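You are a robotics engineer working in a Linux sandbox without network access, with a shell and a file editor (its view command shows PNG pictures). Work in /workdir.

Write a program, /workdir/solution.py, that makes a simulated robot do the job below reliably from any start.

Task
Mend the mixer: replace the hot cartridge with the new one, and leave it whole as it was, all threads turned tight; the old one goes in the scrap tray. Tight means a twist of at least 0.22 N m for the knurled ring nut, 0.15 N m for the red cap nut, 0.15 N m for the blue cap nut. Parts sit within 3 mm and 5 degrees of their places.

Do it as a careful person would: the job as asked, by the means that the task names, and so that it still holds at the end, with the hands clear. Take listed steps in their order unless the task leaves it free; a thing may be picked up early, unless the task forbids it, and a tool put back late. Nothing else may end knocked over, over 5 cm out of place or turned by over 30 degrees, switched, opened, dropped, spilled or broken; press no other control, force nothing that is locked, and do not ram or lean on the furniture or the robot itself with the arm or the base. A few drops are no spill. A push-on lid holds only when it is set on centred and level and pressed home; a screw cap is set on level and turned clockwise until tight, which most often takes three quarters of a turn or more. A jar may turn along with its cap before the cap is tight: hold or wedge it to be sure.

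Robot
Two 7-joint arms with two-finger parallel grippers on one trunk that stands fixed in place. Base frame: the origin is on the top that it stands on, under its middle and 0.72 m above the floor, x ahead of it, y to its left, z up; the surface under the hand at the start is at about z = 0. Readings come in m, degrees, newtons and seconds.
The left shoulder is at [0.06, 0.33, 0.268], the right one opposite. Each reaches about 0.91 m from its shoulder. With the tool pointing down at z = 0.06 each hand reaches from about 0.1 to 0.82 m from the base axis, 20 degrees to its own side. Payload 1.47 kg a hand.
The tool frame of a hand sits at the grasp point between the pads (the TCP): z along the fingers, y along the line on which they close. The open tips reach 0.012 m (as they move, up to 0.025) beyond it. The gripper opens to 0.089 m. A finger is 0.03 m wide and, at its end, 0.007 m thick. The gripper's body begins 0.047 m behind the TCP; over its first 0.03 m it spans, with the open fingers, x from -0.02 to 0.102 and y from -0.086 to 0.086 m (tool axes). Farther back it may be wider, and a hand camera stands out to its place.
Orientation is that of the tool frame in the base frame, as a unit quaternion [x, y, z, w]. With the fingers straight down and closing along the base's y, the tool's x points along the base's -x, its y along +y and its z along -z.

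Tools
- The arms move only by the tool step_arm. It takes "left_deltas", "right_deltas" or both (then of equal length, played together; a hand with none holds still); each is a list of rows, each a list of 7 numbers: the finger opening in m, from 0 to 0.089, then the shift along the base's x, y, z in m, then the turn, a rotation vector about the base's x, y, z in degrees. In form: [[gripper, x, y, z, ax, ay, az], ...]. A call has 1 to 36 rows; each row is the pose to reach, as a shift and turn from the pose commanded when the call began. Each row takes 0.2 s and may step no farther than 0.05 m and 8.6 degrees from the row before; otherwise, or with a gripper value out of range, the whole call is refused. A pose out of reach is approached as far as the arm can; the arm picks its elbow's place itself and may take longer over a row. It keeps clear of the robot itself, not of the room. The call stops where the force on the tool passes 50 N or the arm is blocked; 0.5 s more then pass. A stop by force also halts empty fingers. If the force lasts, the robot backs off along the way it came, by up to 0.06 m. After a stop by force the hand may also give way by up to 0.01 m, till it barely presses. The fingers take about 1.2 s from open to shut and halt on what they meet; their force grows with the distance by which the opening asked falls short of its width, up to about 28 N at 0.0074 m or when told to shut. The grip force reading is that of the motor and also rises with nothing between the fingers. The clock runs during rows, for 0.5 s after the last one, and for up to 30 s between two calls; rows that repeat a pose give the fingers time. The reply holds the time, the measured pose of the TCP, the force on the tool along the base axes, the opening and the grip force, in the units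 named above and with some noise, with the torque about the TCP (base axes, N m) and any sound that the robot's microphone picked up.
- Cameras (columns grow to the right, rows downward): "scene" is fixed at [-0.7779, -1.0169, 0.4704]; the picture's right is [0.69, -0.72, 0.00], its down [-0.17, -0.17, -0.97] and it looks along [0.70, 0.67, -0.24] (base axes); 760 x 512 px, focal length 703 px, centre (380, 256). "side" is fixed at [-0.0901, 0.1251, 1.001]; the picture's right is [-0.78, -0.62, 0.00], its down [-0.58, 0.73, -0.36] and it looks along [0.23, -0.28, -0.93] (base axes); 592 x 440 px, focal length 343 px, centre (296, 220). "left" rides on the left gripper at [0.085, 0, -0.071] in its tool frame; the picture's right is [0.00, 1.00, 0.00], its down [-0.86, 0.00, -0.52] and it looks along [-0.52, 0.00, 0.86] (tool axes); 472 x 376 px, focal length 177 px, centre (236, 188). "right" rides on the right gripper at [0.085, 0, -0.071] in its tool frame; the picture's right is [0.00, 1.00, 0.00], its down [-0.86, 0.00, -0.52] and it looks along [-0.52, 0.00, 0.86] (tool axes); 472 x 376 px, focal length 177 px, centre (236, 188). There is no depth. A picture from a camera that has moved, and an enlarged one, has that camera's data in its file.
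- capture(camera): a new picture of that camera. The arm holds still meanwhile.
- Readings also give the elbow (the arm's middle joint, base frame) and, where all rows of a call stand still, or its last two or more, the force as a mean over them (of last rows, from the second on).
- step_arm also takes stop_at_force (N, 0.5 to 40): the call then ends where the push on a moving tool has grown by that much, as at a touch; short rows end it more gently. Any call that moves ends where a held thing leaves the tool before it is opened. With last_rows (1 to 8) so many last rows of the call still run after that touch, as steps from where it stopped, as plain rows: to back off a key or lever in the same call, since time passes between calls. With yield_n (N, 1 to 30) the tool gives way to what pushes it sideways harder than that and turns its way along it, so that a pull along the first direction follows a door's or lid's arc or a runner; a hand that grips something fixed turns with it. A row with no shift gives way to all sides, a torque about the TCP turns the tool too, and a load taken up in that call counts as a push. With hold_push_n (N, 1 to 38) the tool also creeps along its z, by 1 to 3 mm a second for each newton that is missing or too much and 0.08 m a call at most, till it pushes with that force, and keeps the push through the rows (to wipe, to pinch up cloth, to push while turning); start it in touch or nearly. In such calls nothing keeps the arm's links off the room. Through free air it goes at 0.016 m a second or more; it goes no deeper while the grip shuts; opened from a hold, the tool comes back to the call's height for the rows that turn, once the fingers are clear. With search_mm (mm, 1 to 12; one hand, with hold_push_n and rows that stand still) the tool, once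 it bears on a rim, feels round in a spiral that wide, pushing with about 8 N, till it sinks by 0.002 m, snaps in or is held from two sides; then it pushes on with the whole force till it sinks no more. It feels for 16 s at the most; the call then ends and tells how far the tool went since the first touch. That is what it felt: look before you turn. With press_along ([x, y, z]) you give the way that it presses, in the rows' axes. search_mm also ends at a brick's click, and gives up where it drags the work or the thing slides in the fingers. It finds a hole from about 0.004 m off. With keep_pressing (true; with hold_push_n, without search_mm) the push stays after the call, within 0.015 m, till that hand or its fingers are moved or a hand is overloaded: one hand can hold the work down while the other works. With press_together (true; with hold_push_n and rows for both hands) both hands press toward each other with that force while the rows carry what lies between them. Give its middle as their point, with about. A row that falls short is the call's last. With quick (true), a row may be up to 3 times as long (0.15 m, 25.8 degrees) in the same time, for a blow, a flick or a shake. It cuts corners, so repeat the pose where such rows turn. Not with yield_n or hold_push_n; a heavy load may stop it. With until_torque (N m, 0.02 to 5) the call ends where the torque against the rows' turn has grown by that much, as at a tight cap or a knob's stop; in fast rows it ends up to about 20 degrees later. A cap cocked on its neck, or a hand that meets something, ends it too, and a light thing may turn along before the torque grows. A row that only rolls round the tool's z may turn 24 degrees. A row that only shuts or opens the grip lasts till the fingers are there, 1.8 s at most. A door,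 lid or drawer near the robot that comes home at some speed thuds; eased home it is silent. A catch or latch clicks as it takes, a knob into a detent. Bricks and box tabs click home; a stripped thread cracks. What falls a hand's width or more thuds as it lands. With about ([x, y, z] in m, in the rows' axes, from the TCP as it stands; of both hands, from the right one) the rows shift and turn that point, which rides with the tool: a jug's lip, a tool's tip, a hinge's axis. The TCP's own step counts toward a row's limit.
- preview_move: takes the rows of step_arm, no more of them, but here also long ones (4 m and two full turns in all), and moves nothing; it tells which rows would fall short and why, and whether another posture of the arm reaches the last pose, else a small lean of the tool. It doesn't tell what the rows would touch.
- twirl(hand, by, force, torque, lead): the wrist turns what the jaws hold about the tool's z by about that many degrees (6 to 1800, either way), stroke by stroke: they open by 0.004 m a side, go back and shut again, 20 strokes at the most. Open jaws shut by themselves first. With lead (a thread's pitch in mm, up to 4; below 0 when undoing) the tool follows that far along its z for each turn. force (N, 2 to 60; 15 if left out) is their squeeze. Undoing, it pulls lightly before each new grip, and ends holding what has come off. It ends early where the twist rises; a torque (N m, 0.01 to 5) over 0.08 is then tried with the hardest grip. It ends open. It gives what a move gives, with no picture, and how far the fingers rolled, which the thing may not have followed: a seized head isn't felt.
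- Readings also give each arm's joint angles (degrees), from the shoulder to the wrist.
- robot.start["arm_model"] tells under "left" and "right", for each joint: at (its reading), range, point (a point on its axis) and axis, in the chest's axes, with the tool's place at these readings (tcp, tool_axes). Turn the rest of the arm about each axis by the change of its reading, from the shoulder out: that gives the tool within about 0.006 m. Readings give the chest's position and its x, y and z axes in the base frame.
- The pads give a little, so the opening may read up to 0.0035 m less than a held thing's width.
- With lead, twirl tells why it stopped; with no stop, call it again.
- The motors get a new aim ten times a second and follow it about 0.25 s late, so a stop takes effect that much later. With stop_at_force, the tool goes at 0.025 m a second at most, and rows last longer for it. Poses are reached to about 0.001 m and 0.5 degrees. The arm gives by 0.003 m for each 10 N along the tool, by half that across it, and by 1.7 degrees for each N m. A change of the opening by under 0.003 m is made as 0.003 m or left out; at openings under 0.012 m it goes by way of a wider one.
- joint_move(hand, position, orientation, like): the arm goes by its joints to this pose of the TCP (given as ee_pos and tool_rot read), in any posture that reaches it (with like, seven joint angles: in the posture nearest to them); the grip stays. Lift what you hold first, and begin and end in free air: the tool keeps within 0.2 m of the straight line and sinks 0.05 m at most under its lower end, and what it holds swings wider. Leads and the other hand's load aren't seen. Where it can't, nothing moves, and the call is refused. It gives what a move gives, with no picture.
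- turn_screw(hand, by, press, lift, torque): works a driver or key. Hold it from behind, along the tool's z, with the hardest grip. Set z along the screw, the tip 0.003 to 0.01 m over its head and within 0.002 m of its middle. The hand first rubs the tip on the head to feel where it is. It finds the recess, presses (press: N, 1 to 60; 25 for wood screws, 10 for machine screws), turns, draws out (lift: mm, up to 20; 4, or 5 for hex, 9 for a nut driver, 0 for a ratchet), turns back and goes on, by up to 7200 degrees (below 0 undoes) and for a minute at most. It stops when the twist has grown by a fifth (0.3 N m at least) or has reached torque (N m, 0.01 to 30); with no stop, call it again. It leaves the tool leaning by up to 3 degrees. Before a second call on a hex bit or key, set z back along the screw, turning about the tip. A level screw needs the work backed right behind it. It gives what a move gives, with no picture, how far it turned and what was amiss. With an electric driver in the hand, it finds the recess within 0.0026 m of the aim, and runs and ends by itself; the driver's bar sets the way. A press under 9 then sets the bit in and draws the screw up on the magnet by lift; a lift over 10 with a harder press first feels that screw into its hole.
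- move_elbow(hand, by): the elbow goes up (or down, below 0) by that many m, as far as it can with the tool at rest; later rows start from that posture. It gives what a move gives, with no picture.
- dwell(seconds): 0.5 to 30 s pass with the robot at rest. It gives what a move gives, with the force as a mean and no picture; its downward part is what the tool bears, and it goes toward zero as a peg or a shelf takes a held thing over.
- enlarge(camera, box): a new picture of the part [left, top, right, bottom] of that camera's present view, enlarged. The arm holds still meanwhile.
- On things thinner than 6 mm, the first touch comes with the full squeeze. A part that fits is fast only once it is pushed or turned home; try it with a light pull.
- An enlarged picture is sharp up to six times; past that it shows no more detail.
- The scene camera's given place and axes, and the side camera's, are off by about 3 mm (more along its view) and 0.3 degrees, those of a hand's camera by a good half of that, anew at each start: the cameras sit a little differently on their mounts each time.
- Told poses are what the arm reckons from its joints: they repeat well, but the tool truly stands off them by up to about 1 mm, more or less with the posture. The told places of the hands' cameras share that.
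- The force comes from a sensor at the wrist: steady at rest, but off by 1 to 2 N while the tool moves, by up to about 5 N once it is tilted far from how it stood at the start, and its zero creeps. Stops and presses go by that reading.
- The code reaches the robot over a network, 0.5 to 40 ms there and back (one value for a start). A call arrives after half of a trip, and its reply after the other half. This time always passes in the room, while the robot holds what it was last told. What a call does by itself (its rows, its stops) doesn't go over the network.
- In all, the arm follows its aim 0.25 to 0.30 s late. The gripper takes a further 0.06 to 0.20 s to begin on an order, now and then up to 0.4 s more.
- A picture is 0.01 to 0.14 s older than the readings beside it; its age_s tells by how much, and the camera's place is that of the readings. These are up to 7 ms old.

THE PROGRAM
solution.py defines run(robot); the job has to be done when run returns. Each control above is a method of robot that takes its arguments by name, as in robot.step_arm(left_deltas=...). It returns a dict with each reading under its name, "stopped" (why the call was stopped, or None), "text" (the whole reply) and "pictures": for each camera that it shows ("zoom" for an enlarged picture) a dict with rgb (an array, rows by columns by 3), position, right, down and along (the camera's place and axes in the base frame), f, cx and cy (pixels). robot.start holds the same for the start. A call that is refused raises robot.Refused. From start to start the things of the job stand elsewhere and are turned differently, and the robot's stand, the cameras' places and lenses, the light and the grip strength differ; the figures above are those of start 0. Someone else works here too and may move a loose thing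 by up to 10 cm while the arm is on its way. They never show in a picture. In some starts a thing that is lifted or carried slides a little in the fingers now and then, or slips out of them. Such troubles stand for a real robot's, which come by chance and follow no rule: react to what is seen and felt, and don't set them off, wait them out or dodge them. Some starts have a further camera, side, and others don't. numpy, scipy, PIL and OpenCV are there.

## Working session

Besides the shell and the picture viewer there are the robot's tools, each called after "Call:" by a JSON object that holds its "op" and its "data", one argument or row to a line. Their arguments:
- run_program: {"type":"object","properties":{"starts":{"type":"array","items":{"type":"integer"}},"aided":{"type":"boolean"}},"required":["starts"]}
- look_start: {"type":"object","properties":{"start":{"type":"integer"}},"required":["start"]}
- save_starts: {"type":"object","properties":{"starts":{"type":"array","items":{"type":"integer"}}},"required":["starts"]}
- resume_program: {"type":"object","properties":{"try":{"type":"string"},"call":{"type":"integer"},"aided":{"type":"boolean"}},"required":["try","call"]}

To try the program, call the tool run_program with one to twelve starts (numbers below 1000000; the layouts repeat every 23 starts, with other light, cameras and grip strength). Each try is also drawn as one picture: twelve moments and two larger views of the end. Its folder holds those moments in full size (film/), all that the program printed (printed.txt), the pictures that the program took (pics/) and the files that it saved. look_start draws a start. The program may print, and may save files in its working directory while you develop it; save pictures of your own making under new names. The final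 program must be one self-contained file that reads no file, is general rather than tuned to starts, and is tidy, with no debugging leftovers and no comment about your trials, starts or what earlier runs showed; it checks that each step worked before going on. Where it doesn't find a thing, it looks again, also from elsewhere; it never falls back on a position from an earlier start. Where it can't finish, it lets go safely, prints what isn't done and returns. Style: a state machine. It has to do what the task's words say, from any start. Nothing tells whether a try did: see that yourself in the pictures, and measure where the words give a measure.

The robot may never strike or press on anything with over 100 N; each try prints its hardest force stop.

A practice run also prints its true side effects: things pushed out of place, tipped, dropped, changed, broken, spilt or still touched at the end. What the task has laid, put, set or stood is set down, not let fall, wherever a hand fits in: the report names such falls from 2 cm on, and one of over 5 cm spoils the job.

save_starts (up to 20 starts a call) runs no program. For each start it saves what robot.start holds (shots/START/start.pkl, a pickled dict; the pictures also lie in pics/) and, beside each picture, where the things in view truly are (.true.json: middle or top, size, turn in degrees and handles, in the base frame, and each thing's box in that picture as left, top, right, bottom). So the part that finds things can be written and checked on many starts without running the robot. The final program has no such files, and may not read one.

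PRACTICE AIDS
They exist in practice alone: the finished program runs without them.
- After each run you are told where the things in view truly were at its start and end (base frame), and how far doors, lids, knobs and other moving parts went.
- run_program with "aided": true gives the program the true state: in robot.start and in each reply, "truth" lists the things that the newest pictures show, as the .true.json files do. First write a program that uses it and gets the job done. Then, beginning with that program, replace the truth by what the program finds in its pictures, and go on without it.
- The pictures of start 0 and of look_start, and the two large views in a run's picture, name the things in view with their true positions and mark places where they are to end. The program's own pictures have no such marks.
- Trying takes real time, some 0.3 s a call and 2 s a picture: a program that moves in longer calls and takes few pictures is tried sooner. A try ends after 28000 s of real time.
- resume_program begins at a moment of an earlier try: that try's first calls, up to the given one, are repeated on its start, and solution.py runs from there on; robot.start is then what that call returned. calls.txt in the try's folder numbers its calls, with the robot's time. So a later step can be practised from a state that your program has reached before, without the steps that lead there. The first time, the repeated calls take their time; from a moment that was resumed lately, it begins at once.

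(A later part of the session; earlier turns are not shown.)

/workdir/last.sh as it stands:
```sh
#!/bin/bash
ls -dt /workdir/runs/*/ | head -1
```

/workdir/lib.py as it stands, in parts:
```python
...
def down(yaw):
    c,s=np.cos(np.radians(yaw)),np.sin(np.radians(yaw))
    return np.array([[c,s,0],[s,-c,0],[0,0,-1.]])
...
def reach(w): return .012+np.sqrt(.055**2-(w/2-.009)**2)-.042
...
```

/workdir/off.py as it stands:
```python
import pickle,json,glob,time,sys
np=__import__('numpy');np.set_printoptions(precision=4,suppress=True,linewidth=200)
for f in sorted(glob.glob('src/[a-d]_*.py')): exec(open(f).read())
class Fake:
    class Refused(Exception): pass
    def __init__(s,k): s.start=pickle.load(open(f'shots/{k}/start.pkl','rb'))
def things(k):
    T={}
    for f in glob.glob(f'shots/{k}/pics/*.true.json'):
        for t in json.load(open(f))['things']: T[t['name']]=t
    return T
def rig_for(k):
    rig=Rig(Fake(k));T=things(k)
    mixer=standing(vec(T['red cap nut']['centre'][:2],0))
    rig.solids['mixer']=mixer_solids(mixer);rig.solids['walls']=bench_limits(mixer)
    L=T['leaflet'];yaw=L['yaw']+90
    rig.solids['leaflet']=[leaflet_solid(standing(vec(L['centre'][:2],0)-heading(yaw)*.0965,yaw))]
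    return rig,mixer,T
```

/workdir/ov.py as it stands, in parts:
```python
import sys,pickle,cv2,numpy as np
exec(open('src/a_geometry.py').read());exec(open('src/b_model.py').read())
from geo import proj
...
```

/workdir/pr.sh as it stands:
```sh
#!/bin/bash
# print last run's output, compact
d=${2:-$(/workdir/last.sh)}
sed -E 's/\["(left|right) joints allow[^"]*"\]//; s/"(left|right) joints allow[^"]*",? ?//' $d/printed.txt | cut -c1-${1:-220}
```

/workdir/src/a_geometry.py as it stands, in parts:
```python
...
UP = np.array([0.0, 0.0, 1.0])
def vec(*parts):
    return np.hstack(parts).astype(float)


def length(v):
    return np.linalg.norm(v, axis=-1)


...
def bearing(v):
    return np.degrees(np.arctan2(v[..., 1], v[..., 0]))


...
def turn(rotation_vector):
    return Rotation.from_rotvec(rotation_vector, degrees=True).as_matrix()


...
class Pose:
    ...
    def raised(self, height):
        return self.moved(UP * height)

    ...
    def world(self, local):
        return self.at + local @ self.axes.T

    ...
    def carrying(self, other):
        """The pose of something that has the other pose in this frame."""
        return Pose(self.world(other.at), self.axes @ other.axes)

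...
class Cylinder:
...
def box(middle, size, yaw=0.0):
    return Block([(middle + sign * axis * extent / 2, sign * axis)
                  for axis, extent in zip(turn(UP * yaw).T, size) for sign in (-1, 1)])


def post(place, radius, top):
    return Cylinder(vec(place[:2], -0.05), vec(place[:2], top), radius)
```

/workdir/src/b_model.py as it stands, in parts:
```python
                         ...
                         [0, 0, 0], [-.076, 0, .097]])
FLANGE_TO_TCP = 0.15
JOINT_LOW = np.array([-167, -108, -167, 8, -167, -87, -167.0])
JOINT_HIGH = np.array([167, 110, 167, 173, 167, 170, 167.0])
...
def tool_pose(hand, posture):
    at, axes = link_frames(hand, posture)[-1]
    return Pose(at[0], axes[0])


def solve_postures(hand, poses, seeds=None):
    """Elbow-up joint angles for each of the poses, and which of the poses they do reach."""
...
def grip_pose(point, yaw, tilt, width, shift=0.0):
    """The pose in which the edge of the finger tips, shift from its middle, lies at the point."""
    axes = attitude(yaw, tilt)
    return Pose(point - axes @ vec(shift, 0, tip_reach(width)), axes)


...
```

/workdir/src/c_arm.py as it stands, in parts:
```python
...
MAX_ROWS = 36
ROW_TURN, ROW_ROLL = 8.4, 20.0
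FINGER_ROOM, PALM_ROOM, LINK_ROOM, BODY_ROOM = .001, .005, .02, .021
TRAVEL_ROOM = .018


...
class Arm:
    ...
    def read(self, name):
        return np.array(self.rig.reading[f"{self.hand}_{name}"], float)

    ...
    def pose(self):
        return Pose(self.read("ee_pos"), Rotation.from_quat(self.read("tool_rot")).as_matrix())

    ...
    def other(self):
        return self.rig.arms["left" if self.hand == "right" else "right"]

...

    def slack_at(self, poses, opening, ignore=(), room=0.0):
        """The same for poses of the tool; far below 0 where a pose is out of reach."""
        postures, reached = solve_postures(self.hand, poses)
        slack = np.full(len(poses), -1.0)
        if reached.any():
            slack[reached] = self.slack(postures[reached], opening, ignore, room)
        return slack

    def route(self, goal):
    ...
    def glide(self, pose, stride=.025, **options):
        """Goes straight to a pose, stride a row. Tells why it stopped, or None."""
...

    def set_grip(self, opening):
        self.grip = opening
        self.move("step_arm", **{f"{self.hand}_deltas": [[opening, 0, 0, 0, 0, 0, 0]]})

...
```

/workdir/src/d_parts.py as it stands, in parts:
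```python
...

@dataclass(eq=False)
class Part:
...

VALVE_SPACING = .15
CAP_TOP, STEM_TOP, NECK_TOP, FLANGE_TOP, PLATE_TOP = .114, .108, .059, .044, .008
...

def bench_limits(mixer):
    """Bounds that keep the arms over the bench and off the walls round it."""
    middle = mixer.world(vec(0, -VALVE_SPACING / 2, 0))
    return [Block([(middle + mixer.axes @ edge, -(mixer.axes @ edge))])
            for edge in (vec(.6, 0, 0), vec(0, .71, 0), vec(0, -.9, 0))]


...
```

View /workdir/v/s0.png

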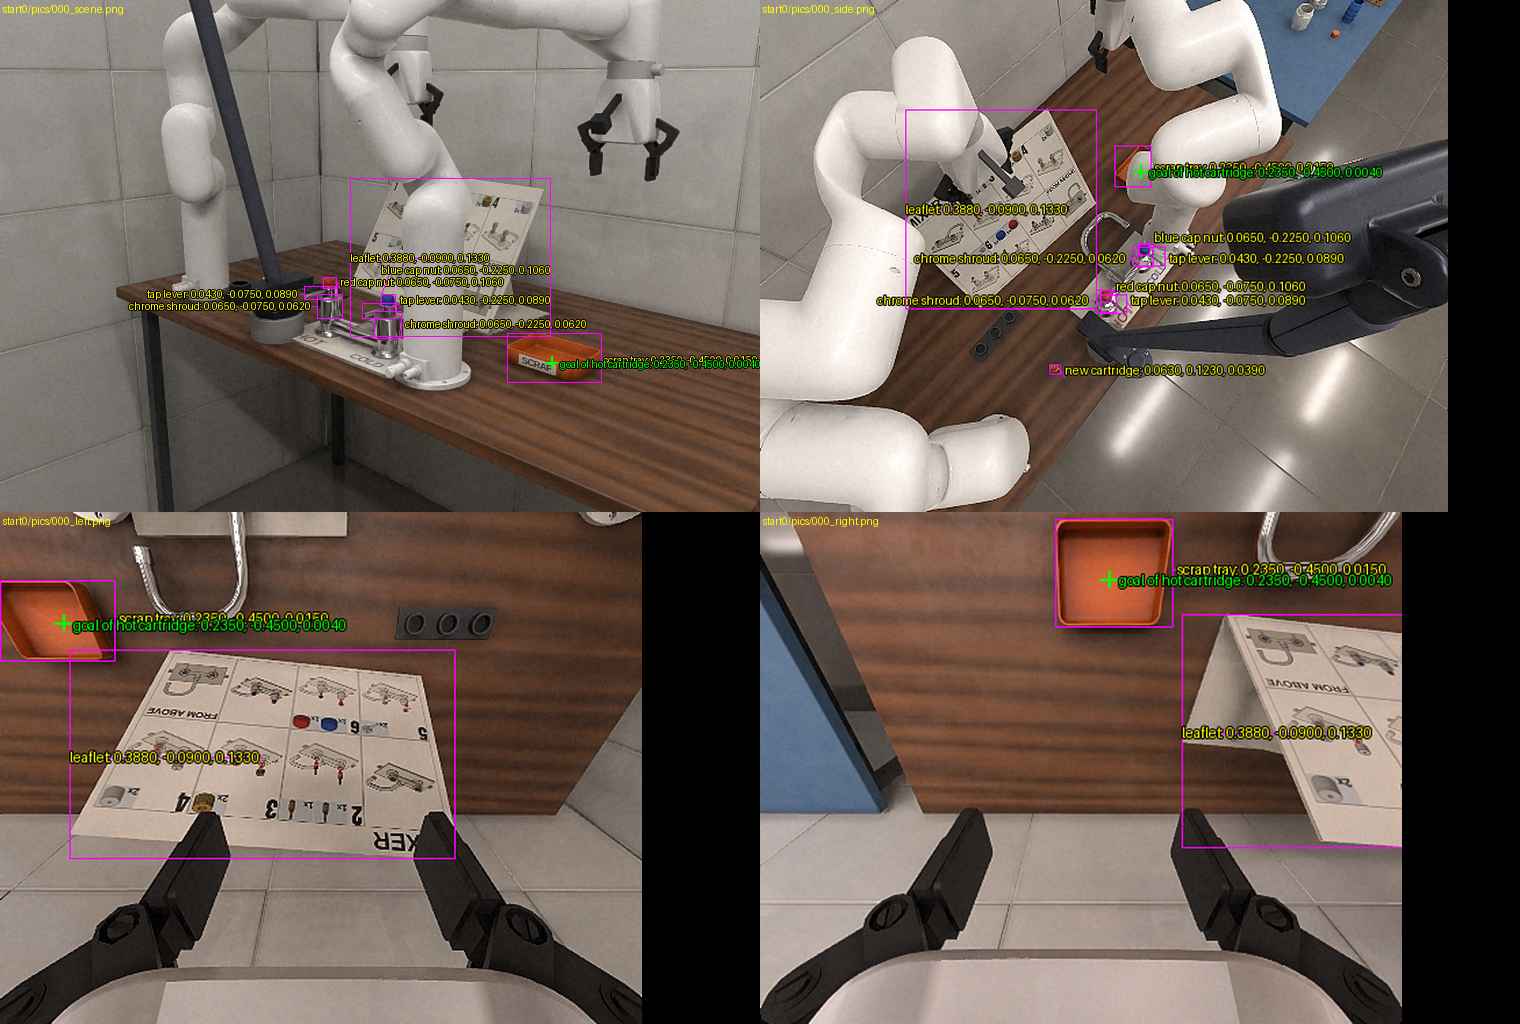

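```bash
cd /workdir && ls v | head -80; cat t1.py; cat e1.py
```

```text
a.png
b.png
s0.png
exec(open('off.py').read())
for k,ql in((7,[-145,10,0,100,0,70,150]),(0,[-20,-30,0,110,0,100,0])):
    rig,mixer,T=rig_for(k);rig.reading['left_joint angles']=ql
    a=rig.arms['right'];print('layout',k,'left slack',rig.arms['left'].slack(ql,.089),tool_pose('left',ql).at)
    yaws=np.arange(-180,180,5)
    for p in make_parts()[:5]:
        for tilt in(0,10,15,20,25,30):
            t=time.time()
            s=np.min([a.slack_at([grip_pose(mixer.at+UP*(p.seat+p.hold+dz),y,tilt,p.width) for y in yaws],p.width+.008) for dz in(0,.03)],axis=0)
            print(f'{p.name:14}',f'{tilt:2}',''.join('.' if x<-.5 else '-' if x<0 else str(min(9,int(x*1000))) for x in s),round(time.time()-t,2))
    print(' '*17,''.join(f'{y:<6}' for y in range(-180,180,30)))
def tighten(x,V,zt,w,y0,y1,tilt,n,lim,pitch=.0015):
    h='right'
    for k in range(n):
        R=hand(y1,tilt)
        if k: x.go(h,tcp_for(V+[0,0,zt],R,w),R,w+.008)
        A=V+[0,0,zt];ab=(A-pose(x.r,h)[0]).tolist()
        rows=[[0]*7]+turn_rows(0,y0-y1,dz=-.001,step=8.5);rows+=rows[-1:]*2
        x.rel(h,rows,about=ab,until_torque=lim)
        print('  tq',k,axis_torque(x,h,A))
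        if x.r['stopped']: return
        x.rel(h,[[w+.008,0,0,0,0,0,0]]+turn_rows(w+.008,y1-y0,step=8.5),about=(A-pose(x.r,h)[0]).tolist())
        if k%4==0: truth(x)
        zt-=pitch*(y1-y0)/360
def run(robot):
    x=X(robot);h='right'
    V=np.array([.065,.225,0])
    R=hand(-80,20)
    x.go(h,tcp_for(V+[0,0,.11],R,.038),R,.046)
    undo(x,V,.053,.038,-100,-55,20,40,pitch=.0015)
    truth(x)
    pn,Rn=pose(x.r,h)
    x.rel(h,[[0,0,0,.004*k,0,0,0] for k in range(1,19)],stop_at_force=10)
    x.zoom('right',V+[0,0,.07],.05)
    truth(x)
    to_park(x,[.48,-.42],0,.04);setdown(x,.038)
    to_valve(x,.03,-80)
    x.zoom('right',V+[0,0,.06],.04)
    x.go(h,tcp_for(V+[0,0,.079],R,.008),R,.02)
    x.rel(h,[[0]*7]);x.zoom('right',V+[0,0,.07],.04)
    x.rel(h,[[0,0,0,.002*k,0,0,0] for k in range(1,4)])
    x.rel(h,[[0,0,0,.002*k,0,0,0] for k in range(1,4)])
    x.rel(h,[[0,0,0,.004*k,0,0,0] for k in range(1,15)],stop_at_force=30)
    x.zoom('right',V+[0,0,.07],.05);x.zoom('right',V+[0,0,.06],.025);truth(x)
    x.call('enlarge',camera='scene',box=[300,210,400,290])
```

```bash
cd /workdir && python3 t1.py; ls runs/015_start7 runs/015_start7/pics | head -40; ./pr.sh 200 runs/015_start7 | tail -40
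```

```text
layout 7 left slack [0.1629] [-0.3716  0.6322  0.2561]
red cap nut     0 ------------------------------------------------------------------------ 0.1
red cap nut    10 ------------------------------------------------------------------------ 0.09
red cap nut    15 ---------------01233210------------------------------------------------- 0.09
red cap nut    20 ------25556788999999999988766553---------------------------------------- 0.08
red cap nut    25 -----2899999999999999999999999983--------------------------------------- 0.09
red cap nut    30 ----289999999999999999999999999983-------------------------------------- 0.09
lever           0 ------------------------------------------------------------------------ 0.09
lever          10 ------------------------------------------------------------------------ 0.1
lever          15 -------011112233456654332211111----------------------------------------- 0.1
lever          20 ------36899999999999999999999873---------------------------------------- 0.1
lever          25 -----4899999999999999999999999995--------------------------------------- 0.1
lever          30 ----49999999999930-039999999999995-------------------------------------- 0.09
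shroud          0 ------------------------------------------------------------------------ 0.1
shroud         10 ------------------------------------------------------------------------ 0.1
shroud         15 -------221111223456654322111122----------------------------------------- 0.1
shroud         20 ------14799999993---399999986532---------------------------------------- 0.09
shroud         25 -----14699999994-----499999875431--------------------------------------- 0.08
shroud         30 -----46899999730-----2999999764330-------------------------------------- 0.08
ring nut        0 ------------------------------------------------------------------------ 0.09
ring nut       10 ------------------------------------------------------------------------ 0.09
ring nut       15 -------221111223455654322111122----------------------------------------- 0.09
ring nut       20 ------36666666660---066666666664---------------------------------------- 0.09
ring nut       25 -----35555555553-----355555555553--------------------------------------- 0.09
ring nut       30 ----24444444440------2444444444442-------------------------------------- 0.1
old cartridge   0 ------------------------------------------------------------------------ 0.11
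old cartridge  10 ------------------------------------------------------------------------ 0.09
old cartridge  15 -------122122233456654332221221----------------------------------------- 0.09
old cartridge  20 -----0378999999999999999999998740--------------------------------------- 0.1
old cartridge  25 ----159999999999954599999999999962-------------------------------------- 0.13
old cartridge  30 ---2799999999996-----69999999999973------------------------------------- 0.09
                  -180  -150  -120  -90   -60   -30   0     30    60    90    120   150   
layout 0 left slack [0.0327] [0.3408 0.4322 0.4368]
red cap nut     0 999999999999999999999999999999999999999999999999999999999992-----------2 0.09
red cap nut    10 8999999999999999....999999999999999999999999999999999999994------------- 0.08
red cap nut    15 89999999999999997...-----1999999999999999999999999999999992------------- 0.09
red cap nut    20 27886667993..............---9999999999999999999999766688772------------- 0.08
red cap nut    25 --2323469..................--99999999999999999999854323310-------------- 0.08
red cap nut    30 -----026....................-399999999999999888998420------------------- 0.08
lever           0 88888888887789999999999999988888888888888888887789999999995------------1 0.08
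lever          10 7777776566899.99....---299999977777777777777777765679999990------------- 0.08
lever          15 6666543456999-.........----3999766666666666666665434579998-------------- 0.09
lever          20 0342101243................---99865555555555555555311124543-------------- 0.08
lever          25 -------1....................-0997544444444444444420----0---------------- 0.08
lever          30 -------1.....................-99863222222222222222---------------------- 0.09
shroud          0 --------------159999999999641---------------------15999995-------------- 0.09
shroud         10 ------------1699....-------2752----------------------37992-------------- 0.1
shroud         15 -----------...............---453----------------------1451-------------- 0.09
shroud         20 --------....................--5630-------------------------------------- 0.08
shroud         25 -------......................-19730------------------------------------- 0.08
shroud         30 -------......................--99740------------------------------------ 0.08
ring nut        0 -------------03799999999997530-------------------037999994-------------- 0.09
ring nut       10 -----------04888....--------8530--------------------046661-------------- 0.09
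ring nut       15 ----------................----520---------------------2220-------------- 0.08
ring nut       20 --------....................--442--------------------------------------- 0.08
ring nut       25 -------......................--552-------------------------------------- 0.08
ring nut       30 -------......................--44430------------------------------------ 0.09
old cartridge   0 99999999999999999999999999999999999989999999999999999999994------------1 0.09
old cartridge  10 8999999999999999....----0899999999999887778899999999999997-------------- 0.09
old cartridge  15 888899999999-...........----999998888876666677888899998997-------------- 0.08
old cartridge  20 -23468999-.................--59998777765544445567777754321-------------- 0.08
old cartridge  25 ---14689....................--999965555433222233455541------------------ 0.08
old cartridge  30 ----247......................-69997433332110000012331------------------- 0.09
                  -180  -150  -120  -90   -60   -30   0     30    60    90    120   150   
runs/015_start7:
calls.txt
film
film.png
pics
printed.txt
solution.py

runs/015_start7/pics:
271_right.json
271_right.png
274_right.json
274_right.png
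275_zoom.json
275_zoom.png
276_right.json
276_right.png
281_right.json
281_right.png
282_zoom.json
282_zoom.png
284_right.json
284_right.png
285_zoom.json
285_zoom.png
288_right.json
288_right.png
289_zoom.json
289_zoom.png
293_right.json
293_right.png
294_zoom.json
294_zoom.png
295_right.json
295_right.png
296_zoom.json
296_zoom.png
297_right.json
297_right.png
298_zoom.json
rel t=361.5 p=[0.0637, 0.2166, 0.0788] F=[-0.7, 0.8, 0.6] M=[-0.1, -0.1, -0.07] o=0.0465 g=0.1 q=[-42.1, -26.6, 134.7, 126.5, 40.3, 18.5, 162.2] st=None 2.5 
go t=362.2 p=[0.0634, 0.2169, 0.0789] F=[-0.5, 0.6, 0.3] M=[-0.06, -0.07, -0.06] o=0.0465 g=0.0 q=[-42.6, -26.5, 135.0, 126.3, 40.6, 19.0, 161.8] st=None 0.6 [] 
rel t=365.0 p=[0.0701, 0.2182, 0.0793] F=[2.2, 3.5, -4.6] M=[-0.03, -0.18, -0.11] o=0.0367 g=27.2 q=[-66.4, -22.2, 152.6, 121.8, 47.4, 29.9, 104.2] st=None 3.4 
rel t=368.6 p=[0.0631, 0.2166, 0.0788] F=[-0.4, 0.4, 0.2] M=[-0.04, -0.08, -0.05] o=0.0465 g=0.1 q=[-42.3, -26.6, 134.8, 126.4, 40.9, 18.9, 161.5] st=None 2.9 
go t=369.4 p=[0.0633, 0.2167, 0.0789] F=[-0.9, 0.9, 0.4] M=[-0.1, -0.12, -0.08] o=0.0465 g=0.0 q=[-42.3, -26.5, 134.8, 126.3, 41.0, 19.0, 161.4] st=None 0.5 [] 
rel t=372.3 p=[0.0703, 0.2183, 0.0791] F=[2.0, 3.1, -2.2] M=[-0.06, -0.12, -0.1] o=0.038 g=27.0 q=[-66.1, -22.2, 152.2, 121.7, 47.5, 30.1, 104.1] st=None 3.1 
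rel t=375.1 p=[0.064, 0.2161, 0.0796] F=[-0.5, 0.7, 0.2] M=[-0.06, -0.08, -0.07] o=0.0465 g=0.0 q=[-41.4, -26.7, 133.9, 126.5, 41.3, 19.0, 161.2] st=None 2.0 
go t=375.9 p=[0.0632, 0.2173, 0.0796] F=[-0.9, 0.7, 0.3] M=[-0.07, -0.13, -0.08] o=0.0465 g=0.1 q=[-41.6, -26.9, 134.0, 126.1, 41.5, 19.6, 161.5] st=None 0.5 [] 
rel t=378.9 p=[0.0699, 0.2184, 0.0799] F=[2.4, 4.0, -4.2] M=[0.0, -0.16, -0.14] o=0.0367 g=25.6 q=[-65.3, -22.3, 151.4, 121.6, 47.7, 30.3, 104.5] st=None 3.4 
rel t=381.6 p=[0.0636, 0.2163, 0.0804] F=[0.0, 0.5, 0.3] M=[-0.04, -0.02, -0.04] o=0.0465 g=0.0 q=[-41.4, -26.7, 133.7, 126.3, 41.6, 19.6, 161.1] st=None 2.1 
go t=382.4 p=[0.0631, 0.2173, 0.0783] F=[-0.6, 0.5, 0.6] M=[-0.06, -0.08, -0.06] o=0.0465 g=0.0 q=[-42.9, -26.5, 135.4, 126.2, 40.5, 18.9, 162.0] st=None 0.6 [] 
rel t=385.4 p=[0.0703, 0.2182, 0.0788] F=[2.1, 3.4, -2.7] M=[-0.05, -0.19, -0.15] o=0.038 g=26.5 q=[-65.0, -22.5, 151.1, 121.8, 48.5, 30.0, 103.7] st=None 3.2 
rel t=389.0 p=[0.0624, 0.216, 0.0796] F=[-0.5, 1.0, 0.3] M=[-0.11, -0.07, -0.06] o=0.0465 g=0.0 q=[-41.7, -26.6, 134.4, 126.5, 40.9, 18.9, 162.0] st=None 2.7 
go t=389.7 p=[0.0638, 0.2168, 0.0785] F=[-0.7, 0.5, 0.4] M=[-0.05, -0.1, -0.07] o=0.0465 g=0.0 q=[-42.2, -26.8, 134.7, 126.3, 41.2, 18.9, 161.6] st=None 0.5 [] 
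rel t=392.5 p=[0.07, 0.2182, 0.079] F=[-1.4, 1.2, -7.4] M=[-0.03, -0.12, 0.0] o=0.0367 g=26.7 q=[-65.9, -22.4, 152.1, 121.6, 47.6, 30.2, 104.2] st=None 3.5 
rel t=395.9 p=[0.0649, 0.2172, 0.0798] F=[-0.4, 0.2, 0.2] M=[-0.02, -0.07, -0.06] o=0.0465 g=0.1 q=[-41.3, -27.0, 133.8, 126.4, 40.9, 18.9, 162.0] st=None 3.0 
go t=396.6 p=[0.0625, 0.2163, 0.0794] F=[-0.7, 0.4, 0.6] M=[-0.05, -0.09, -0.07] o=0.0465 g=0.0 q=[-41.8, -26.6, 134.4, 126.4, 41.2, 19.2, 161.1] st=None 0.5 [] 
rel t=399.4 p=[0.0699, 0.2176, 0.0819] F=[2.4, 0.3, -1.4] M=[-0.01, -0.18, -0.1] o=0.038 g=27.2 q=[-65.0, -22.0, 151.2, 121.8, 47.2, 30.4, 104.5] st=None 3.2 
rel t=400.9 p=[0.0691, 0.2179, 0.0877] F=[-0.8, 0.1, -0.5] M=[0.0, -0.14, -0.07] o=0.038 g=27.0 q=[-64.4, -21.3, 150.4, 121.7, 46.1, 31.1, 105.4] st=None 1.7 
free at 23
   T new cartridge [0.315, 0.448, 0.039] [0.02, 0.02, 0.078] -102.0 0
   T knurled ring nut [0.064, 0.225, 0.07] [0.038, 0.038, 0.026] -83.0 1
   T hot cartridge [0.065, 0.225, 0.069] [0.02, 0.02, 0.078] -90.0 0
rel t=402.8 p=[0.0698, 0.2179, 0.1156] F=[-0.5, -0.1, 0.5] M=[0.01, -0.15, -0.04] o=0.0075 g=11.2 q=[-61.7, -18.0, 146.9, 121.6, 41.4, 33.6, 109.6] st=stopped in row 8 (right hand): the held thing lef
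   T new cartridge [0.315, 0.448, 0.039] [0.02, 0.02, 0.078] -102.0 0
   T knurled ring nut [0.065, 0.225, 0.062] [0.038, 0.038, 0.026] -87.0 0
   T hot cartridge [0.065, 0.225, 0.069] [0.02, 0.02, 0.078] -90.0 0
rel t=404.1 p=[0.1006, 0.1643, 0.1607] F=[-0.7, 0.6, 0.2] M=[-0.05, -0.11, -0.06] o=0.0 g=20.2 q=[-58.4, -2.9, 139.4, 130.5, 28.0, 36.8, 112.1] st=stopped in row 3 (right hand): the held thing left th
rel t=407.1 p=[0.1003, 0.1644, 0.1007] F=[-0.7, 0.1, 0.3] M=[0.02, -0.1, -0.07] o=0.0 g=20.5 q=[-59.5, -12.3, 141.5, 131.5, 43.9, 31.8, 99.1] st=None 2.0 
rel t=408.6 p=[0.1008, 0.1649, 0.1004] F=[-0.5, 0.4, 0.3] M=[-0.03, -0.08, -0.05] o=0.0505 g=0.0 q=[-59.5, -12.4, 141.4, 131.4, 44.0, 31.9, 98.9] st=None 1.0 
rel t=409.8 p=[0.1005, 0.1639, 0.1605] F=[-0.7, 0.3, 0.0] M=[0.0, -0.1, -0.06] o=0.0505 g=0.1 q=[-54.2, -3.1, 135.2, 130.5, 28.3, 36.9, 111.9] st=None 0.8 
rel t=414.8 p=[0.0798, 0.2057, 0.17] F=[-0.6, 0.6, 0.5] M=[-0.08, -0.08, -0.06] o=0.0305 g=0.0 q=[-55.2, -6.9, 141.9, 127.4, 17.9, 28.7, 153.4] st=None 3.0 
go t=416.0 p=[0.0671, 0.2165, 0.1031] F=[-0.6, -0.2, 3.2] M=[-0.14, -0.1, -0.05] o=0.0205 g=0.1 q=[-61.0, -17.2, 150.7, 126.9, 32.8, 20.8, 143.2] st=None 0.8 [] 
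rel t=417.4 p=[0.0669, 0.2167, 0.1036] F=[-0.9, -0.6, 3.9] M=[-0.16, -0.13, -0.09] o=0.0075 g=26.7 q=[-61.0, -17.2, 150.7, 126.9, 32.8, 20.9, 143.2] st=None 1.5 
rel t=418.6 p=[0.0668, 0.2165, 0.1036] F=[-0.5, 5.3, -8.0] M=[0.1, -0.09, -0.09] o=0.0075 g=27.0 q=[-60.6, -17.2, 150.4, 126.9, 32.7, 20.8, 143.3] st=None 1.4 
rel t=419.8 p=[0.0667, 0.2159, 0.1051] F=[-0.6, 5.6, -12.3] M=[0.04, -0.13, -0.07] o=0.0075 g=27.0 q=[-60.0, -17.1, 149.7, 126.9, 31.9, 21.3, 144.1] st=None 1.5 
rel t=423.1 p=[0.0665, 0.2163, 0.1711] F=[-0.7, 0.5, -1.4] M=[-0.06, -0.09, -0.07] o=0.0075 g=26.7 q=[-53.1, -8.9, 141.1, 125.2, 19.4, 29.4, 154.0] st=None 5.5 
   T new cartridge [0.315, 0.448, 0.039] [0.02, 0.02, 0.078] -102.0 0
   T knurled ring nut [0.064, 0.227, 0.124] [0.038, 0.038, 0.026] -86.0 4
   T hot cartridge [0.064, 0.226, 0.135] [0.02, 0.02, 0.078] -90.0 4
```

```bash
cd /workdir && python3 - <<'E'
import re
s=open('src/c_arm.py').read()
s=s.replace('''    def slack_at(self, poses, opening, ignore=(), room=0.0):
        """The same for poses of the tool; far below 0 where a pose is out of reach."""
        postures, reached = solve_postures(self.hand, poses)
        slack = np.full(len(poses), -1.0)
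        if reached.any():
            slack[reached] = self.slack(postures[reached], opening, ignore, room)
        return slack
''','''    def slack_along(self, ways, opening, ignore=(), room=0.0):
        """The least slack on each of several ways (lists of poses), and the posture at each one's start.

        Joints need some play too, a degree of which counts as a millimetre.
        """
        postures, reached = solve_postures(self.hand, [pose for way in ways for pose in way])
        play = np.minimum(postures - JOINT_LOW, JOINT_HIGH - postures).min(axis=1)
        slack = np.where(reached, (play - JOINT_PLAY) / 1000, -1).reshape(len(ways), -1)
        postures = postures.reshape(len(ways), -1, 7)
        for step in range(slack.shape[1]):
            left = slack.min(axis=1) >= 0
            if left.any():
                slack[left, step] = np.minimum(slack[left, step],
                                               self.slack(postures[left, step], opening, ignore, room))
        return slack.min(axis=1), postures[:, 0]

    def easiest(self, ways, opening, ignore=(), costs=0.0):
        """The number of the way that has ample room and is quickest to get to, or None."""
        slack, postures = self.slack_along(ways, opening, ignore)
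        effort = length(postures - self.posture) / 30000 + costs
        merit = np.where(slack >= 0, np.minimum(slack, AMPLE_SLACK) - effort, -np.inf)
        return int(np.argmax(merit)) if slack.max() >= 0 else None
''')
s=s.replace("TRAVEL_ROOM = .018\n","TRAVEL_ROOM, AMPLE_SLACK = .018, .012\nJOINT_PLAY = 4.0\n")
s=s.replace("ROW_TURN, ROW_ROLL = 8.4, 20.0","ROW_TURN = 8.4")
s=s.replace('''    def set_grip(self, opening):''','''    def feel_toward(self, pose, force=4):
        """Creeps toward a pose until the hand bears on something. Tells how far short of it that is."""
        stops = []
        while len(stops) < 6 and self.glide(pose, .004, stop_at_force=force):
            stops.append(self.pose.at)
            if len(stops) > 1 and length(stops[-1] - stops[-2]) < .001:
                break
        return length(pose.at - self.pose.at)

    def set_grip(self, opening):''')
open('src/c_arm.py','w').write(s)

s=open('src/d_parts.py').read()
a=s.index('@dataclass(eq=False)');b=s.index('VALVE_SPACING')
s=s[:a]+'''class Place(enum.Enum):
    SCREWED = "screwed on the valve"
    ON_VALVE = "on the valve"
    IN_HAND = "in the hand"
    ON_BENCH = "on the bench"
    IN_TRAY = "in the scrap tray"
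    LOST = "lost from sight"


@dataclass(frozen=True)
class Reach:
    """How a hand gets at a part on a valve: leaning by tilt, from any side between two yaws."""
    tilt: float
    low: float
    high: float

    @property
    def middle(self):
        return (self.low + self.high) / 2


@dataclass(eq=False)
class Part:
    """A round part. Its own frame lies in the middle of its foot, with z along its axis."""
    name: str
    radius: float
    height: float
    seat: float             # the height of its foot when it is in place on the valve
    hold: float             # how far above its foot the fingers end when they hold it
    width: float            # its width there
    tight: float = 0.0      # the twist that its thread needs, in N m
    rod: float = 0.0        # how far a rod stands out from its axis, along its x
    over: float = 0.0       # the height that its foot must pass to come off the valve
    place: Place = Place.ON_VALVE
    pose: Pose = None       # where it was last seen or put
    home: Pose = None       # where it sits in the whole mixer
    reach: Reach = None
    undone: float = 0.0     # how far it has been turned to come off its thread

    @property
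    def loose(self):
        """Its pose when it lies on the valve without being screwed down."""
        return self.home.raised(THREAD_LENGTH if self.tight else 0)

    @property
    def lifted(self):
        """Its pose when it hangs just clear of the valve."""
        return self.home.raised(self.over + TRAVEL_ROOM - self.seat)

    @property
    def gape(self):
        """The opening with which the fingers pass round it."""
        return 2 * self.radius + .014

    @property
    def upright(self):
        return self.pose.axes[2, 2] > .95

    def grip(self, yaw, tilt):
        """The tool's pose in the part's frame."""
        return grip_pose(UP * (self.hold + FINGER_WIDTH / 2 * np.sin(np.radians(tilt))), yaw, tilt, self.width)

    def balls(self, pose):
        inset = min(self.radius, self.height / 2)
        count = int(np.ceil((self.height - 2 * inset) / self.radius)) + 1
        balls = [(0, 0, z, self.radius + .002) for z in np.linspace(inset, self.height - inset, count)]
        balls += [(x, 0, self.height / 2, .005) for x in np.arange(self.rod, self.radius, -.008)]
        balls = np.array(balls)
        return np.column_stack([pose.world(balls[:, :3]), balls[:, 3]])

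    def solids(self, pose):
        solids = [Cylinder(pose.at, pose.world(UP * self.height), self.radius)]
        if self.rod:
            solids.append(Cylinder(*pose.world(np.array([[0, 0, .009], [self.rod, 0, .009]])), .0035))
        return solids


def standing(foot, yaw=0.0):
    return Pose(foot, turn(UP * yaw))


def make_parts():
    return (Part("red cap nut", .012, .016, .098, .002, .024, over=STEM_TOP, tight=.15, place=Place.SCREWED),
            Part("lever", .014, .018, .080, .003, .028, over=STEM_TOP, rod=.058),
            Part("shroud", .023, .036, .044, .011, .046, over=STEM_TOP),
            Part("ring nut", .019, .026, .045, .004, .038, over=STEM_TOP, tight=.22, place=Place.SCREWED),
            Part("old cartridge", .01, .078, .030, .0485, .008, over=NECK_TOP),
            Part("new cartridge", .01, .078, .030, .0485, .008, over=NECK_TOP, place=Place.ON_BENCH))


THREAD_LENGTH = .004
'''+s[b:]
s=s.replace('''def bench_limits''','''def neck_solid(mixer):
    return post(mixer.at, .015, NECK_TOP)


TRAY_SIZE, TRAY_FLOOR = vec(.10, .13, .03), .004


def tray_solids(tray):
    """The tray's floor and walls. Its frame lies under its middle, with y along its length."""
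    yaw, (wide, long, high) = bearing(tray.axes[:, 0]), TRAY_SIZE
    return [box(tray.at, (wide, long, 2 * TRAY_FLOOR), yaw),
            *(box(tray.world(vec(side * wide / 2, 0, 0)), (.008, long, 2 * high), yaw) for side in (-1, 1)),
            *(box(tray.world(vec(0, side * long / 2, 0)), (wide, .008, 2 * high), yaw) for side in (-1, 1))]


def bench_limits''')
open('src/d_parts.py','w').write(s)
s=open('src/b_model.py').read()
s=s.replace("FLANGE_TO_TCP = 0.15\n","FLANGE_TO_TCP, FINGER_WIDTH = 0.15, 0.03\n")
open('src/b_model.py','w').write(s)
E
cat > t1.py <<'E'
exec(open('off.py').read())
for k,ql in((7,[-160,25,0,70,0,85,0]),(0,[-20,-30,0,110,0,100,0])):
    rig,mixer,T=rig_for(k);rig.reading['left_joint angles']=ql
    a=rig.arms['right'];print('layout',k,'left slack',rig.arms['left'].slack(ql,.089),tool_pose('left',ql).at)
    yaws=np.arange(-180,180,5)
    P=make_parts()[:5]
    for p in P:
        p.home=standing(mixer.at+UP*p.seat,180 if p.rod else 0);rig.solids[p.name]=p.solids(p.home)
    rig.solids['old cartridge']=[post(mixer.at,.004,.108)]
    for p in P:
        for tilt in(0,6,12,16,20,24,28):
            t=time.time()
            o=180 if p.rod else 0
            s,q=a.slack_along([[h.carrying(p.grip(y-o,tilt)) for h in(p.home,p.lifted)] for y in yaws],p.width+.008)
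            print(f'{p.name:14}',f'{tilt:2}',''.join('.' if x<-.5 else '-' if x<0 else str(min(9,int(x*1000))) for x in s),round(time.time()-t,2),q[np.argmax(s)].round())
        del rig.solids[p.name]
    print(' '*17,''.join(f'{y:<6}' for y in range(-180,180,30)))
E
python3 t1.py
```

```text
layout 7 left slack [0.1735] [-0.4995  0.5336  0.3117]
red cap nut     0 ------------------------------------------------------------------------ 0.06 [ 89.  22.   0. 105.  -0.  53. 164.]
red cap nut     6 ------------------------------------------------------------------------ 0.06 [  90.   18.   -0.  112.   -2.   43. -163.]
red cap nut    12 ------------------------------------------------------------------------ 0.06 [ 88.  15.   0. 119.   6.  34. 159.]
red cap nut    16 -------000000112-----3221000000----------------------------------------- 0.06 [ 88.  13.   0. 123.   9.  29. 156.]
red cap nut    20 ------2333333333----133333333333---------------------------------------- 0.06 [  91.   12.   -0.  125.  -20.   26. -137.]
red cap nut    24 -----133333333333---3333333333332--------------------------------------- 0.07 [ 96.  16.  -0. 118. -34.  39. -93.]
red cap nut    28 ----0333333333333---33333333333331-------------------------------------- 0.06 [  89.   10.   -0.  133.  -32.   12. -136.]
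lever           0 ------------------------------------------------------------------------ 0.05 [ 89.  24.   0. 106.  -0.  50. 164.]
lever           6 ------------------------------------------------------------------------ 0.06 [  90.   20.   -0.  113.   -2.   41. -163.]
lever          12 ------------------------------------------------------------------------ 0.06 [  93.   20.   -0.  114.  -15.   41. -111.]
lever          16 -------00------------------0000----------------------------------------- 0.06 [  94.   19.   -0.  116.  -22.   39. -105.]
lever          20 ------11-----------------0123332---------------------------------------- 0.06 [ 83.  19.   0. 115.  29.  41.  92.]
lever          24 -----031---------------0112333331--------------------------------------- 0.06 [ 81.  20.   0. 114.  34.  44.  82.]
lever          28 -----331--------------01233333333--------------------------------------- 0.06 [ 83.  16.   0. 122.  44.  34.  87.]
shroud          0 ------------------------------------------------------------------------ 0.05 [ 89.  27.   0. 107.  -0.  46. 164.]
shroud          6 ------------------------------------------------------------------------ 0.05 [  90.   23.   -0.  114.   -3.   37. -163.]
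shroud         12 ------------------------------------------------------------------------ 0.07 [ 86.  23.   0. 113.  17.  39. 103.]
shroud         16 -------------001-----2100----------------------------------------------- 0.06 [ 89.  19.   0. 124.  12.  22. 153.]
shroud         20 -------333333333----13333333333----------------------------------------- 0.06 [ 87.  19.   0. 124.  30.  24. 116.]
shroud         24 ------1333333333-----33333333332---------------------------------------- 0.06 [ 89.  18.   1. 128.  39.  16. 119.]
shroud         28 -----03333333332-----233333333330--------------------------------------- 0.06 [ 93.  18.  -1. 125. -52.  24. -91.]
ring nut        0 ------------------------------------------------------------------------ 0.05 [ 89.  27.   0. 107.  -0.  46. 164.]
ring nut        6 ------------------------------------------------------------------------ 0.06 [  90.   24.   -0.  114.   -3.   36. -163.]
ring nut       12 ------------------------------------------------------------------------ 0.06 [  93.   23.   -0.  115.  -17.   36. -109.]
ring nut       16 -------000000112-----3211000000----------------------------------------- 0.06 [ 89.  19.   0. 125.  12.  21. 153.]
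ring nut       20 -------333333333----033333333330---------------------------------------- 0.06 [  93.   20.   -0.  123.  -32.   26. -110.]
ring nut       24 ------3333333333-----33333333333---------------------------------------- 0.06 [  93.   20.   -1.  124.  -42.   24. -101.]
ring nut       28 -----23333333332-----233333333333--------------------------------------- 0.06 [ 89.  18.   1. 128.  55.  13. 103.]
old cartridge   0 ------------------------------------------------------------------------ 0.05 [ 89.  24.   0. 106.  -0.  50. 164.]
old cartridge   6 ------------------------------------------------------------------------ 0.06 [  90.   20.   -0.  113.   -2.   40. -163.]
old cartridge  12 ------------------------------------------------------------------------ 0.06 [ 86.  21.   0. 113.  16.  42. 104.]
old cartridge  16 -------100001123-----3321110001----------------------------------------- 0.06 [ 88.  16.   0. 124.  10.  25. 155.]
old cartridge  20 ------3333333333----133333333333---------------------------------------- 0.06 [  91.   15.   -0.  126.  -23.   23. -134.]
old cartridge  24 -----333333333333---3333333333333--------------------------------------- 0.06 [  90.   14.   -0.  130.  -30.   16. -133.]
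old cartridge  28 ----3333333333333---33333333333333-------------------------------------- 0.06 [ 98.  19.  -0. 118. -42.  40. -80.]
                  -180  -150  -120  -90   -60   -30   0     30    60    90    120   150   
layout 0 left slack [0.0327] [0.3408 0.4322 0.4368]
red cap nut     0 222222222222221-------22222222222222222222222222222222222221-----------2 0.07 [ 89. -36.   0. 167.   0.  50. -91.]
red cap nut     6 211100-------------------------0011223333333333333333333333------------- 0.06 [ 86. -31.  -0. 162.   4.  54.  29.]
red cap nut    12 3210------------....-------------01233333333333333333333333------------- 0.06 [ 88. -23.  -0. 156.   1.  60.   3.]
red cap nut    16 3210-----------......------------12333333333333333333333332------------- 0.06 [ 87. -19.   0. 152.   2.  63.   6.]
red cap nut    20 2320-------..............--------12333333333333333333333332------------- 0.06 [ 84. -16.   0. 149.   5.  66.  11.]
red cap nut    24 -121------.................-----01333333333333333333333331-------------- 0.07 [ 84. -12.   0. 146.   6.  70.  10.]
red cap nut    28 --01-----..................-----023333333333333333331111---------------- 0.07 [ 67. -24.  -0. 159.  28.  63.  45.]
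lever           0 000000000-------------------00000000000000000--------------------------0 0.07 [  89.  -34.    0.  168.    0.   45. -111.]
lever           6 00----------............----------00112223320--------------------------- 0.06 [ 85. -31.  -0. 166.   7.  48.  55.]
lever          12 10--------------....--------------012333333310-------------------------- 0.06 [ 80. -29.  -0. 164.  14.  51.  55.]
lever          16 210---------............----------023333333321-------------------------- 0.06 [ 78. -24.  -0. 160.  16.  55.  43.]
lever          20 020-------................--------13333333333210------------------------ 0.06 [ 74. -25.  -0. 162.  22.  55.  49.]
lever          24 --0------...................-----02333333333332110---------------------- 0.06 [ 76. -14.   0. 152.  16.  63.  27.]
lever          28 --------....................-----13333333333333321---------------------- 0.06 [ 71. -15.   0. 153.  22.  64.  32.]
shroud          0 ------------------------------------------------------------------------ 0.05 [ 89. -28.   0. 171.   0.  37. -91.]
shroud          6 -------.--------....---------.----------------------333332-------------- 0.05 [ 89. -22.  -0. 165.   1.  43.   3.]
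shroud         12 --------------.........------------------------------03331-------------- 0.05 [ 89. -16.   0. 159.  -0.  49.  -1.]
shroud         16 ----------.................---------------------------0331-------------- 0.06 [ 91. -13.  -0. 156.  -3.  53.  -7.]
shroud         20 --------....................-------------------------------------------- 0.05 [ 74. -26.  -0. 169.  30.  43.  61.]
shroud         24 --------.....................------------------------------------------- 0.05 [ 71. -24.  -0. 168.  34.  46.  55.]
shroud         28 -------......................----02------------------------------------- 0.05 [ 68. -22.  -0. 167.  38.  48.  49.]
ring nut        0 ------------------------------------------------------------------------ 0.04 [ 89. -26.   0. 171.   0.  36. -91.]
ring nut        6 ------.---------....-------------------------------1333331-------------- 0.05 [ 89. -21.   0. 165.  -0.  42.  -1.]
ring nut       12 -------------...........-----------------------------13330-------------- 0.05 [ 90. -16.   0. 160.  -3.  48.  -8.]
ring nut       16 ----------.................--------------------------------------------- 0.05 [ 92. -12.  -0. 156.  -5.  52. -10.]
ring nut       20 --------....................-------------------------------------------- 0.05 [ 75. -25.  -0. 169.  31.  42.  60.]
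ring nut       24 --------.....................------------------------------------------- 0.05 [ 71. -23.  -0. 168.  35.  44.  54.]
ring nut       28 -------......................----01------------------------------------- 0.05 [ 68. -21.  -0. 167.  39.  47.  48.]
old cartridge   0 000000000000000-------0000000000000000000000000000000000000------------0 0.07 [ 89. -33.   0. 169.   0.  44.  94.]
old cartridge   6 00---------...--....---...---------001122333333333333333330------------- 0.05 [ 85. -30.  -0. 166.   7.  47.  55.]
old cartridge  12 10--------------....--------------001233333333333333333333-------------- 0.05 [ 90. -20.   0. 157.  -1.  55.  -4.]
old cartridge  16 21----------.............---------012333333333333333333333-------------- 0.05 [ 89. -16.  -0. 154.  -0.  59.  -1.]
old cartridge  20 -20-------.................-------123333333333333333333332-------------- 0.05 [ 87. -13.   0. 150.   3.  62.   5.]
old cartridge  24 --0------...................-----02333333332233333333310---------------- 0.06 [ 72. -19.  -0. 157.  22.  59.  38.]
old cartridge  28 ---0----....................-----133333332111112233331------------------ 0.06 [ 68. -19.  -0. 158.  28.  59.  40.]
                  -180  -150  -120  -90   -60   -30   0     30    60    90    120   150   
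```

```bash
cd /workdir && cat > t1.py <<'E'
exec(open('off.py').read())
JOINT_PLAY=1.0
for k,hand,ql in((0,'left',[-160,25,0,70,0,85,0]),(0,'right',[-20,-30,0,110,0,100,0])):
    rig,mixer,T=rig_for(k);a=rig.arms[hand];rig.reading[a.other.hand+'_joint angles']=ql
    print('layout',k,hand,'other slack',a.other.slack(ql,.089),tool_pose(a.other.hand,ql).at)
    yaws=np.arange(-180,180,5)
    P=make_parts()[:5]
    for p in P:
        p.home=standing(mixer.at+UP*p.seat,180 if p.rod else 0)
        if p.rod: rig.solids[p.name]=p.solids(p.home)[1:]
        for tilt in(0,4,8,12,18,24):
            t=time.time()
            o=180 if p.rod else 0
            s,q=a.slack_along([[h.carrying(p.grip(y-o,tilt)) for h in(p.home,p.lifted)] for y in yaws],p.width+.008)
            print(f'{p.name:14}',f'{tilt:2}',''.join('.' if x<-.5 else '-' if x<0 else str(min(9,int(x*1000))) for x in s),q[np.argmax(s)].round())
        rig.solids.pop(p.name,0)
    print(' '*17,''.join(f'{y:<6}' for y in range(-180,180,30)))
E
python3 t1.py
```

```text
layout 0 left other slack [0.1735] [-0.4995 -0.5336  0.3117]
red cap nut     0 9999999999999999999999999999999999999999999999999961-----051-----------2 [ 89.  -3.   0. 139.   0.  44.   4.]
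red cap nut     4 8999999999999999999999999999999999999999999999999983-----16------------0 [ 89.  -1.  -0. 135.  -0.  50.  -1.]
red cap nut     8 8999999999999999999999999999999999999999999999999995-----34------------- [ 89.   2.  -0. 131.  -0.  55.  -1.]
red cap nut    12 89999999999999999999999999999999999999999999999999970----53------------- [ 89.   5.  -0. 126.  -0.  60.  -1.]
red cap nut    18 03898778999999999999999999999999999999999999999999874---292------------- [ 89.  10.  -0. 120.  -0.  68.  -0.]
red cap nut    24 -----457999999999999999999999999999999999999999999644---31-------------- [ 88.  15.   0. 113.   1.  76.   3.]
lever           0 333333320-------------------02333333333333320-------.--..--------------1 [ 89.  -1.   0. 140.  -0.  41.  59.]
lever           4 444444420-------------------02444444444444420--------------------------- [ 88.  -0.   0. 138.   5.  44.  54.]
lever           8 555555420-------------------12455555555555421--------------------------- [ 86.  -2.   0. 141.  12.  41.  86.]
lever          12 555556420------------------0135655555555555310-------------------------- [ 84.   3.   0. 134.  13.  50.  50.]
lever          18 -0543221------------------013568555555555555310------------------------- [ 81.   6.   0. 130.  18.  56.  45.]
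lever          24 ------01---------------011245689755555555555542110---------------------- [ 78.   9.   0. 126.  22.  61.  40.]
shroud          0 --------------159999999999641---------------------11-----0-------------- [ 89.   3.   0. 142.  -0.  36.   4.]
shroud          4 -------------04999999999999641---------------------1...-.1-------------- [ 89.   5.  -0. 137.  -1.  42.  -5.]
shroud          8 ------------0489999999999998631-------------------------.1-------------- [ 89.   8.   0. 133.   1.  47.   3.]
shroud         12 ------------37999999999999999630-------------------------1-------------- [ 86.   9.   0. 131.   8.  51.  25.]
shroud         18 -----------3899973137999999999752-----------------------00-------------- [ 86.  14.   0. 123.   6.  60.  13.]
shroud         24 ----------279995-----5999999999963-------------------------------------- [ 86.  19.   0. 116.   7.  68.  12.]
ring nut        0 --------------3555555555555530--------------------31-----0-------------- [ 89.   3.   0. 142.  -0.  35. -16.]
ring nut        4 -------------366666666666666520--------------------2.-.-.1-------------- [ 89.   6.  -0. 138.  -0.  41.  -1.]
ring nut        8 ------------26666666666666666420---------------------.-..0-------------- [ 89.   8.  -0. 133.  -0.  46.  -1.]
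ring nut       12 -----------156666666666666666631---------------------.---0-------------- [ 91.  11.  -0. 129.  -4.  52. -12.]
ring nut       18 ----------1566663---3666666666631--------------------------------------- [ 83.  13.   0. 127.  13.  55.  29.]
ring nut       24 ---------0466664-----4666666666642-------------------------------------- [ 93.  19.  -0. 117.  -7.  67. -13.]
old cartridge   0 8888888899999999999999999999988888888888888899999961.--..03------------1 [ 89.  -1.   0. 141.   0.  40.   4.]
old cartridge   4 8999999999999999999999999999999999999889999999999983-----10------------- [ 89.   2.   0. 136.   0.  46.   4.]
old cartridge   8 8999999999999999999999999999999999998888889999999995-----3-------------- [ 89.   5.  -0. 132.  -0.  51.  -1.]
old cartridge  12 89999999999999999999999999999999999988777778899999971----5-------------- [ 89.   8.  -0. 128.  -0.  57.  -1.]
old cartridge  18 -0468999999999999999999999999999999997665555566799994---25-------------- [ 87.  12.   0. 121.   4.  64.  10.]
old cartridge  24 -----189999999999999999999999999999987654332233456775------------------- [ 94.  16.  -0. 116.  -9.  71. -16.]
                  -180  -150  -120  -90   -60   -30   0     30    60    90    120   150   
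layout 0 right other slack [0.0327] [0.3408 0.4322 0.4368]
red cap nut     0 555555555555554------255555555555555555555555555555555555551-----------2 [ 89. -36.   0. 167.   0.  50. -91.]
red cap nut     4 5444433322222111-----11122222333444555666677778888888888886------------0 [ 89. -32.   0. 163.  -0.  53.  -1.]
red cap nut     8 5543321100---.--....--..--001122344556778899999999999999994------------- [ 89. -28.   0. 159.  -0.  56.  -1.]
red cap nut    12 6543210---------....---------012234567899999999999999999993------------- [ 89. -23.   0. 156.  -0.  60.  -1.]
red cap nut    18 764320-------...........-------1245689999999999999877899992------------- [ 76. -26.  -0. 159.  17.  59.  45.]
red cap nut    24 -14420----.................----134689999999999999964444531-------------- [ 71. -23.  -0. 157.  22.  62.  43.]
lever           0 333333320-------------------02333333333333320--------------------------1 [ 89. -34.   0. 168.   0.  45. 119.]
lever           4 333222110-------------------01122233344444420--------------------------- [ 86. -32.  -0. 167.   5.  47.  63.]
lever           8 4322100---------....---------0011233455555421--------------------------- [ 83. -31.  -0. 166.  10.  48.  66.]
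lever          12 432110----------....-----------012345555555310-------------------------- [ 81. -27.  -0. 162.  13.  52.  47.]
lever          18 54320------..............-------124555555555310------------------------- [ 75. -28.  -0. 164.  21.  52.  55.]
lever          24 --0------...................----135555555555542110---------------------- [ 70. -28.  -0. 165.  29.  54.  55.]
shroud          0 --------------1------11111111---------------------11111111-------------- [ 89. -28.   0. 171.   0.  37. 164.]
shroud          4 ---------..................------------------------1555552-------------- [ 89. -24.   0. 167.  -0.  41.  -1.]
shroud          8 ----------------....--------------------------------059981-------------- [ 89. -20.   0. 163.  -0.  45.  -1.]
shroud         12 --------------.........------------------------------04881-------------- [ 90. -17.   0. 159.  -3.  49.  -8.]
shroud         18 ---------..................----------------------------100-------------- [ 90. -11.  -0. 154.  -2.  55.  -4.]
shroud         24 --------.....................---02-------------------------------------- [ 71. -26.  -0. 170.  36.  44.  58.]
ring nut        0 --------------1------111111110--------------------11111111-------------- [  89.  -26.    0.  171.    0.   36. -161.]
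ring nut        4 --------.....---.....---....-----------------------2445441-------------- [ 89. -23.   0. 167.  -0.  40.  -1.]
ring nut        8 ----------------....--------------------------------244440-------------- [ 89. -19.  -0. 163.   1.  44.   3.]
ring nut       12 -------------...........-----------------------------13330-------------- [ 90. -15.   0. 159.  -1.  48.  -4.]
ring nut       18 ---------...................-------------------------------------------- [ 77. -28.  -0. 173.  30.  38.  73.]
ring nut       24 --------.....................---02-------------------------------------- [ 71. -25.  -0. 170.  37.  43.  57.]
old cartridge   0 333333333333333------23333333333333333333333333333333333333------------1 [ 89. -33.   0. 169.   0.  44.  94.]
old cartridge   4 3322211100000-----------00001111222333444555566666666776660------------- [ 89. -29.   0. 165.  -0.  48.  -1.]
old cartridge   8 332110----------....----------0012234455677888999999999998-------------- [ 89. -24.   0. 161.  -0.  51.  -1.]
old cartridge  12 43210-----------....-----------012334567777889999999999997-------------- [ 91. -21.   0. 158.  -2.  55.  -8.]
old cartridge  18 54310------...............------02356766555556679999876655-------------- [ 85. -15.   0. 153.   5.  60.  12.]
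old cartridge  24 --020----...................----135687654332233456775310---------------- [ 70. -25.  -0. 163.  28.  54.  51.]
                  -180  -150  -120  -90   -60   -30   0     30    60    90    120   150   
```

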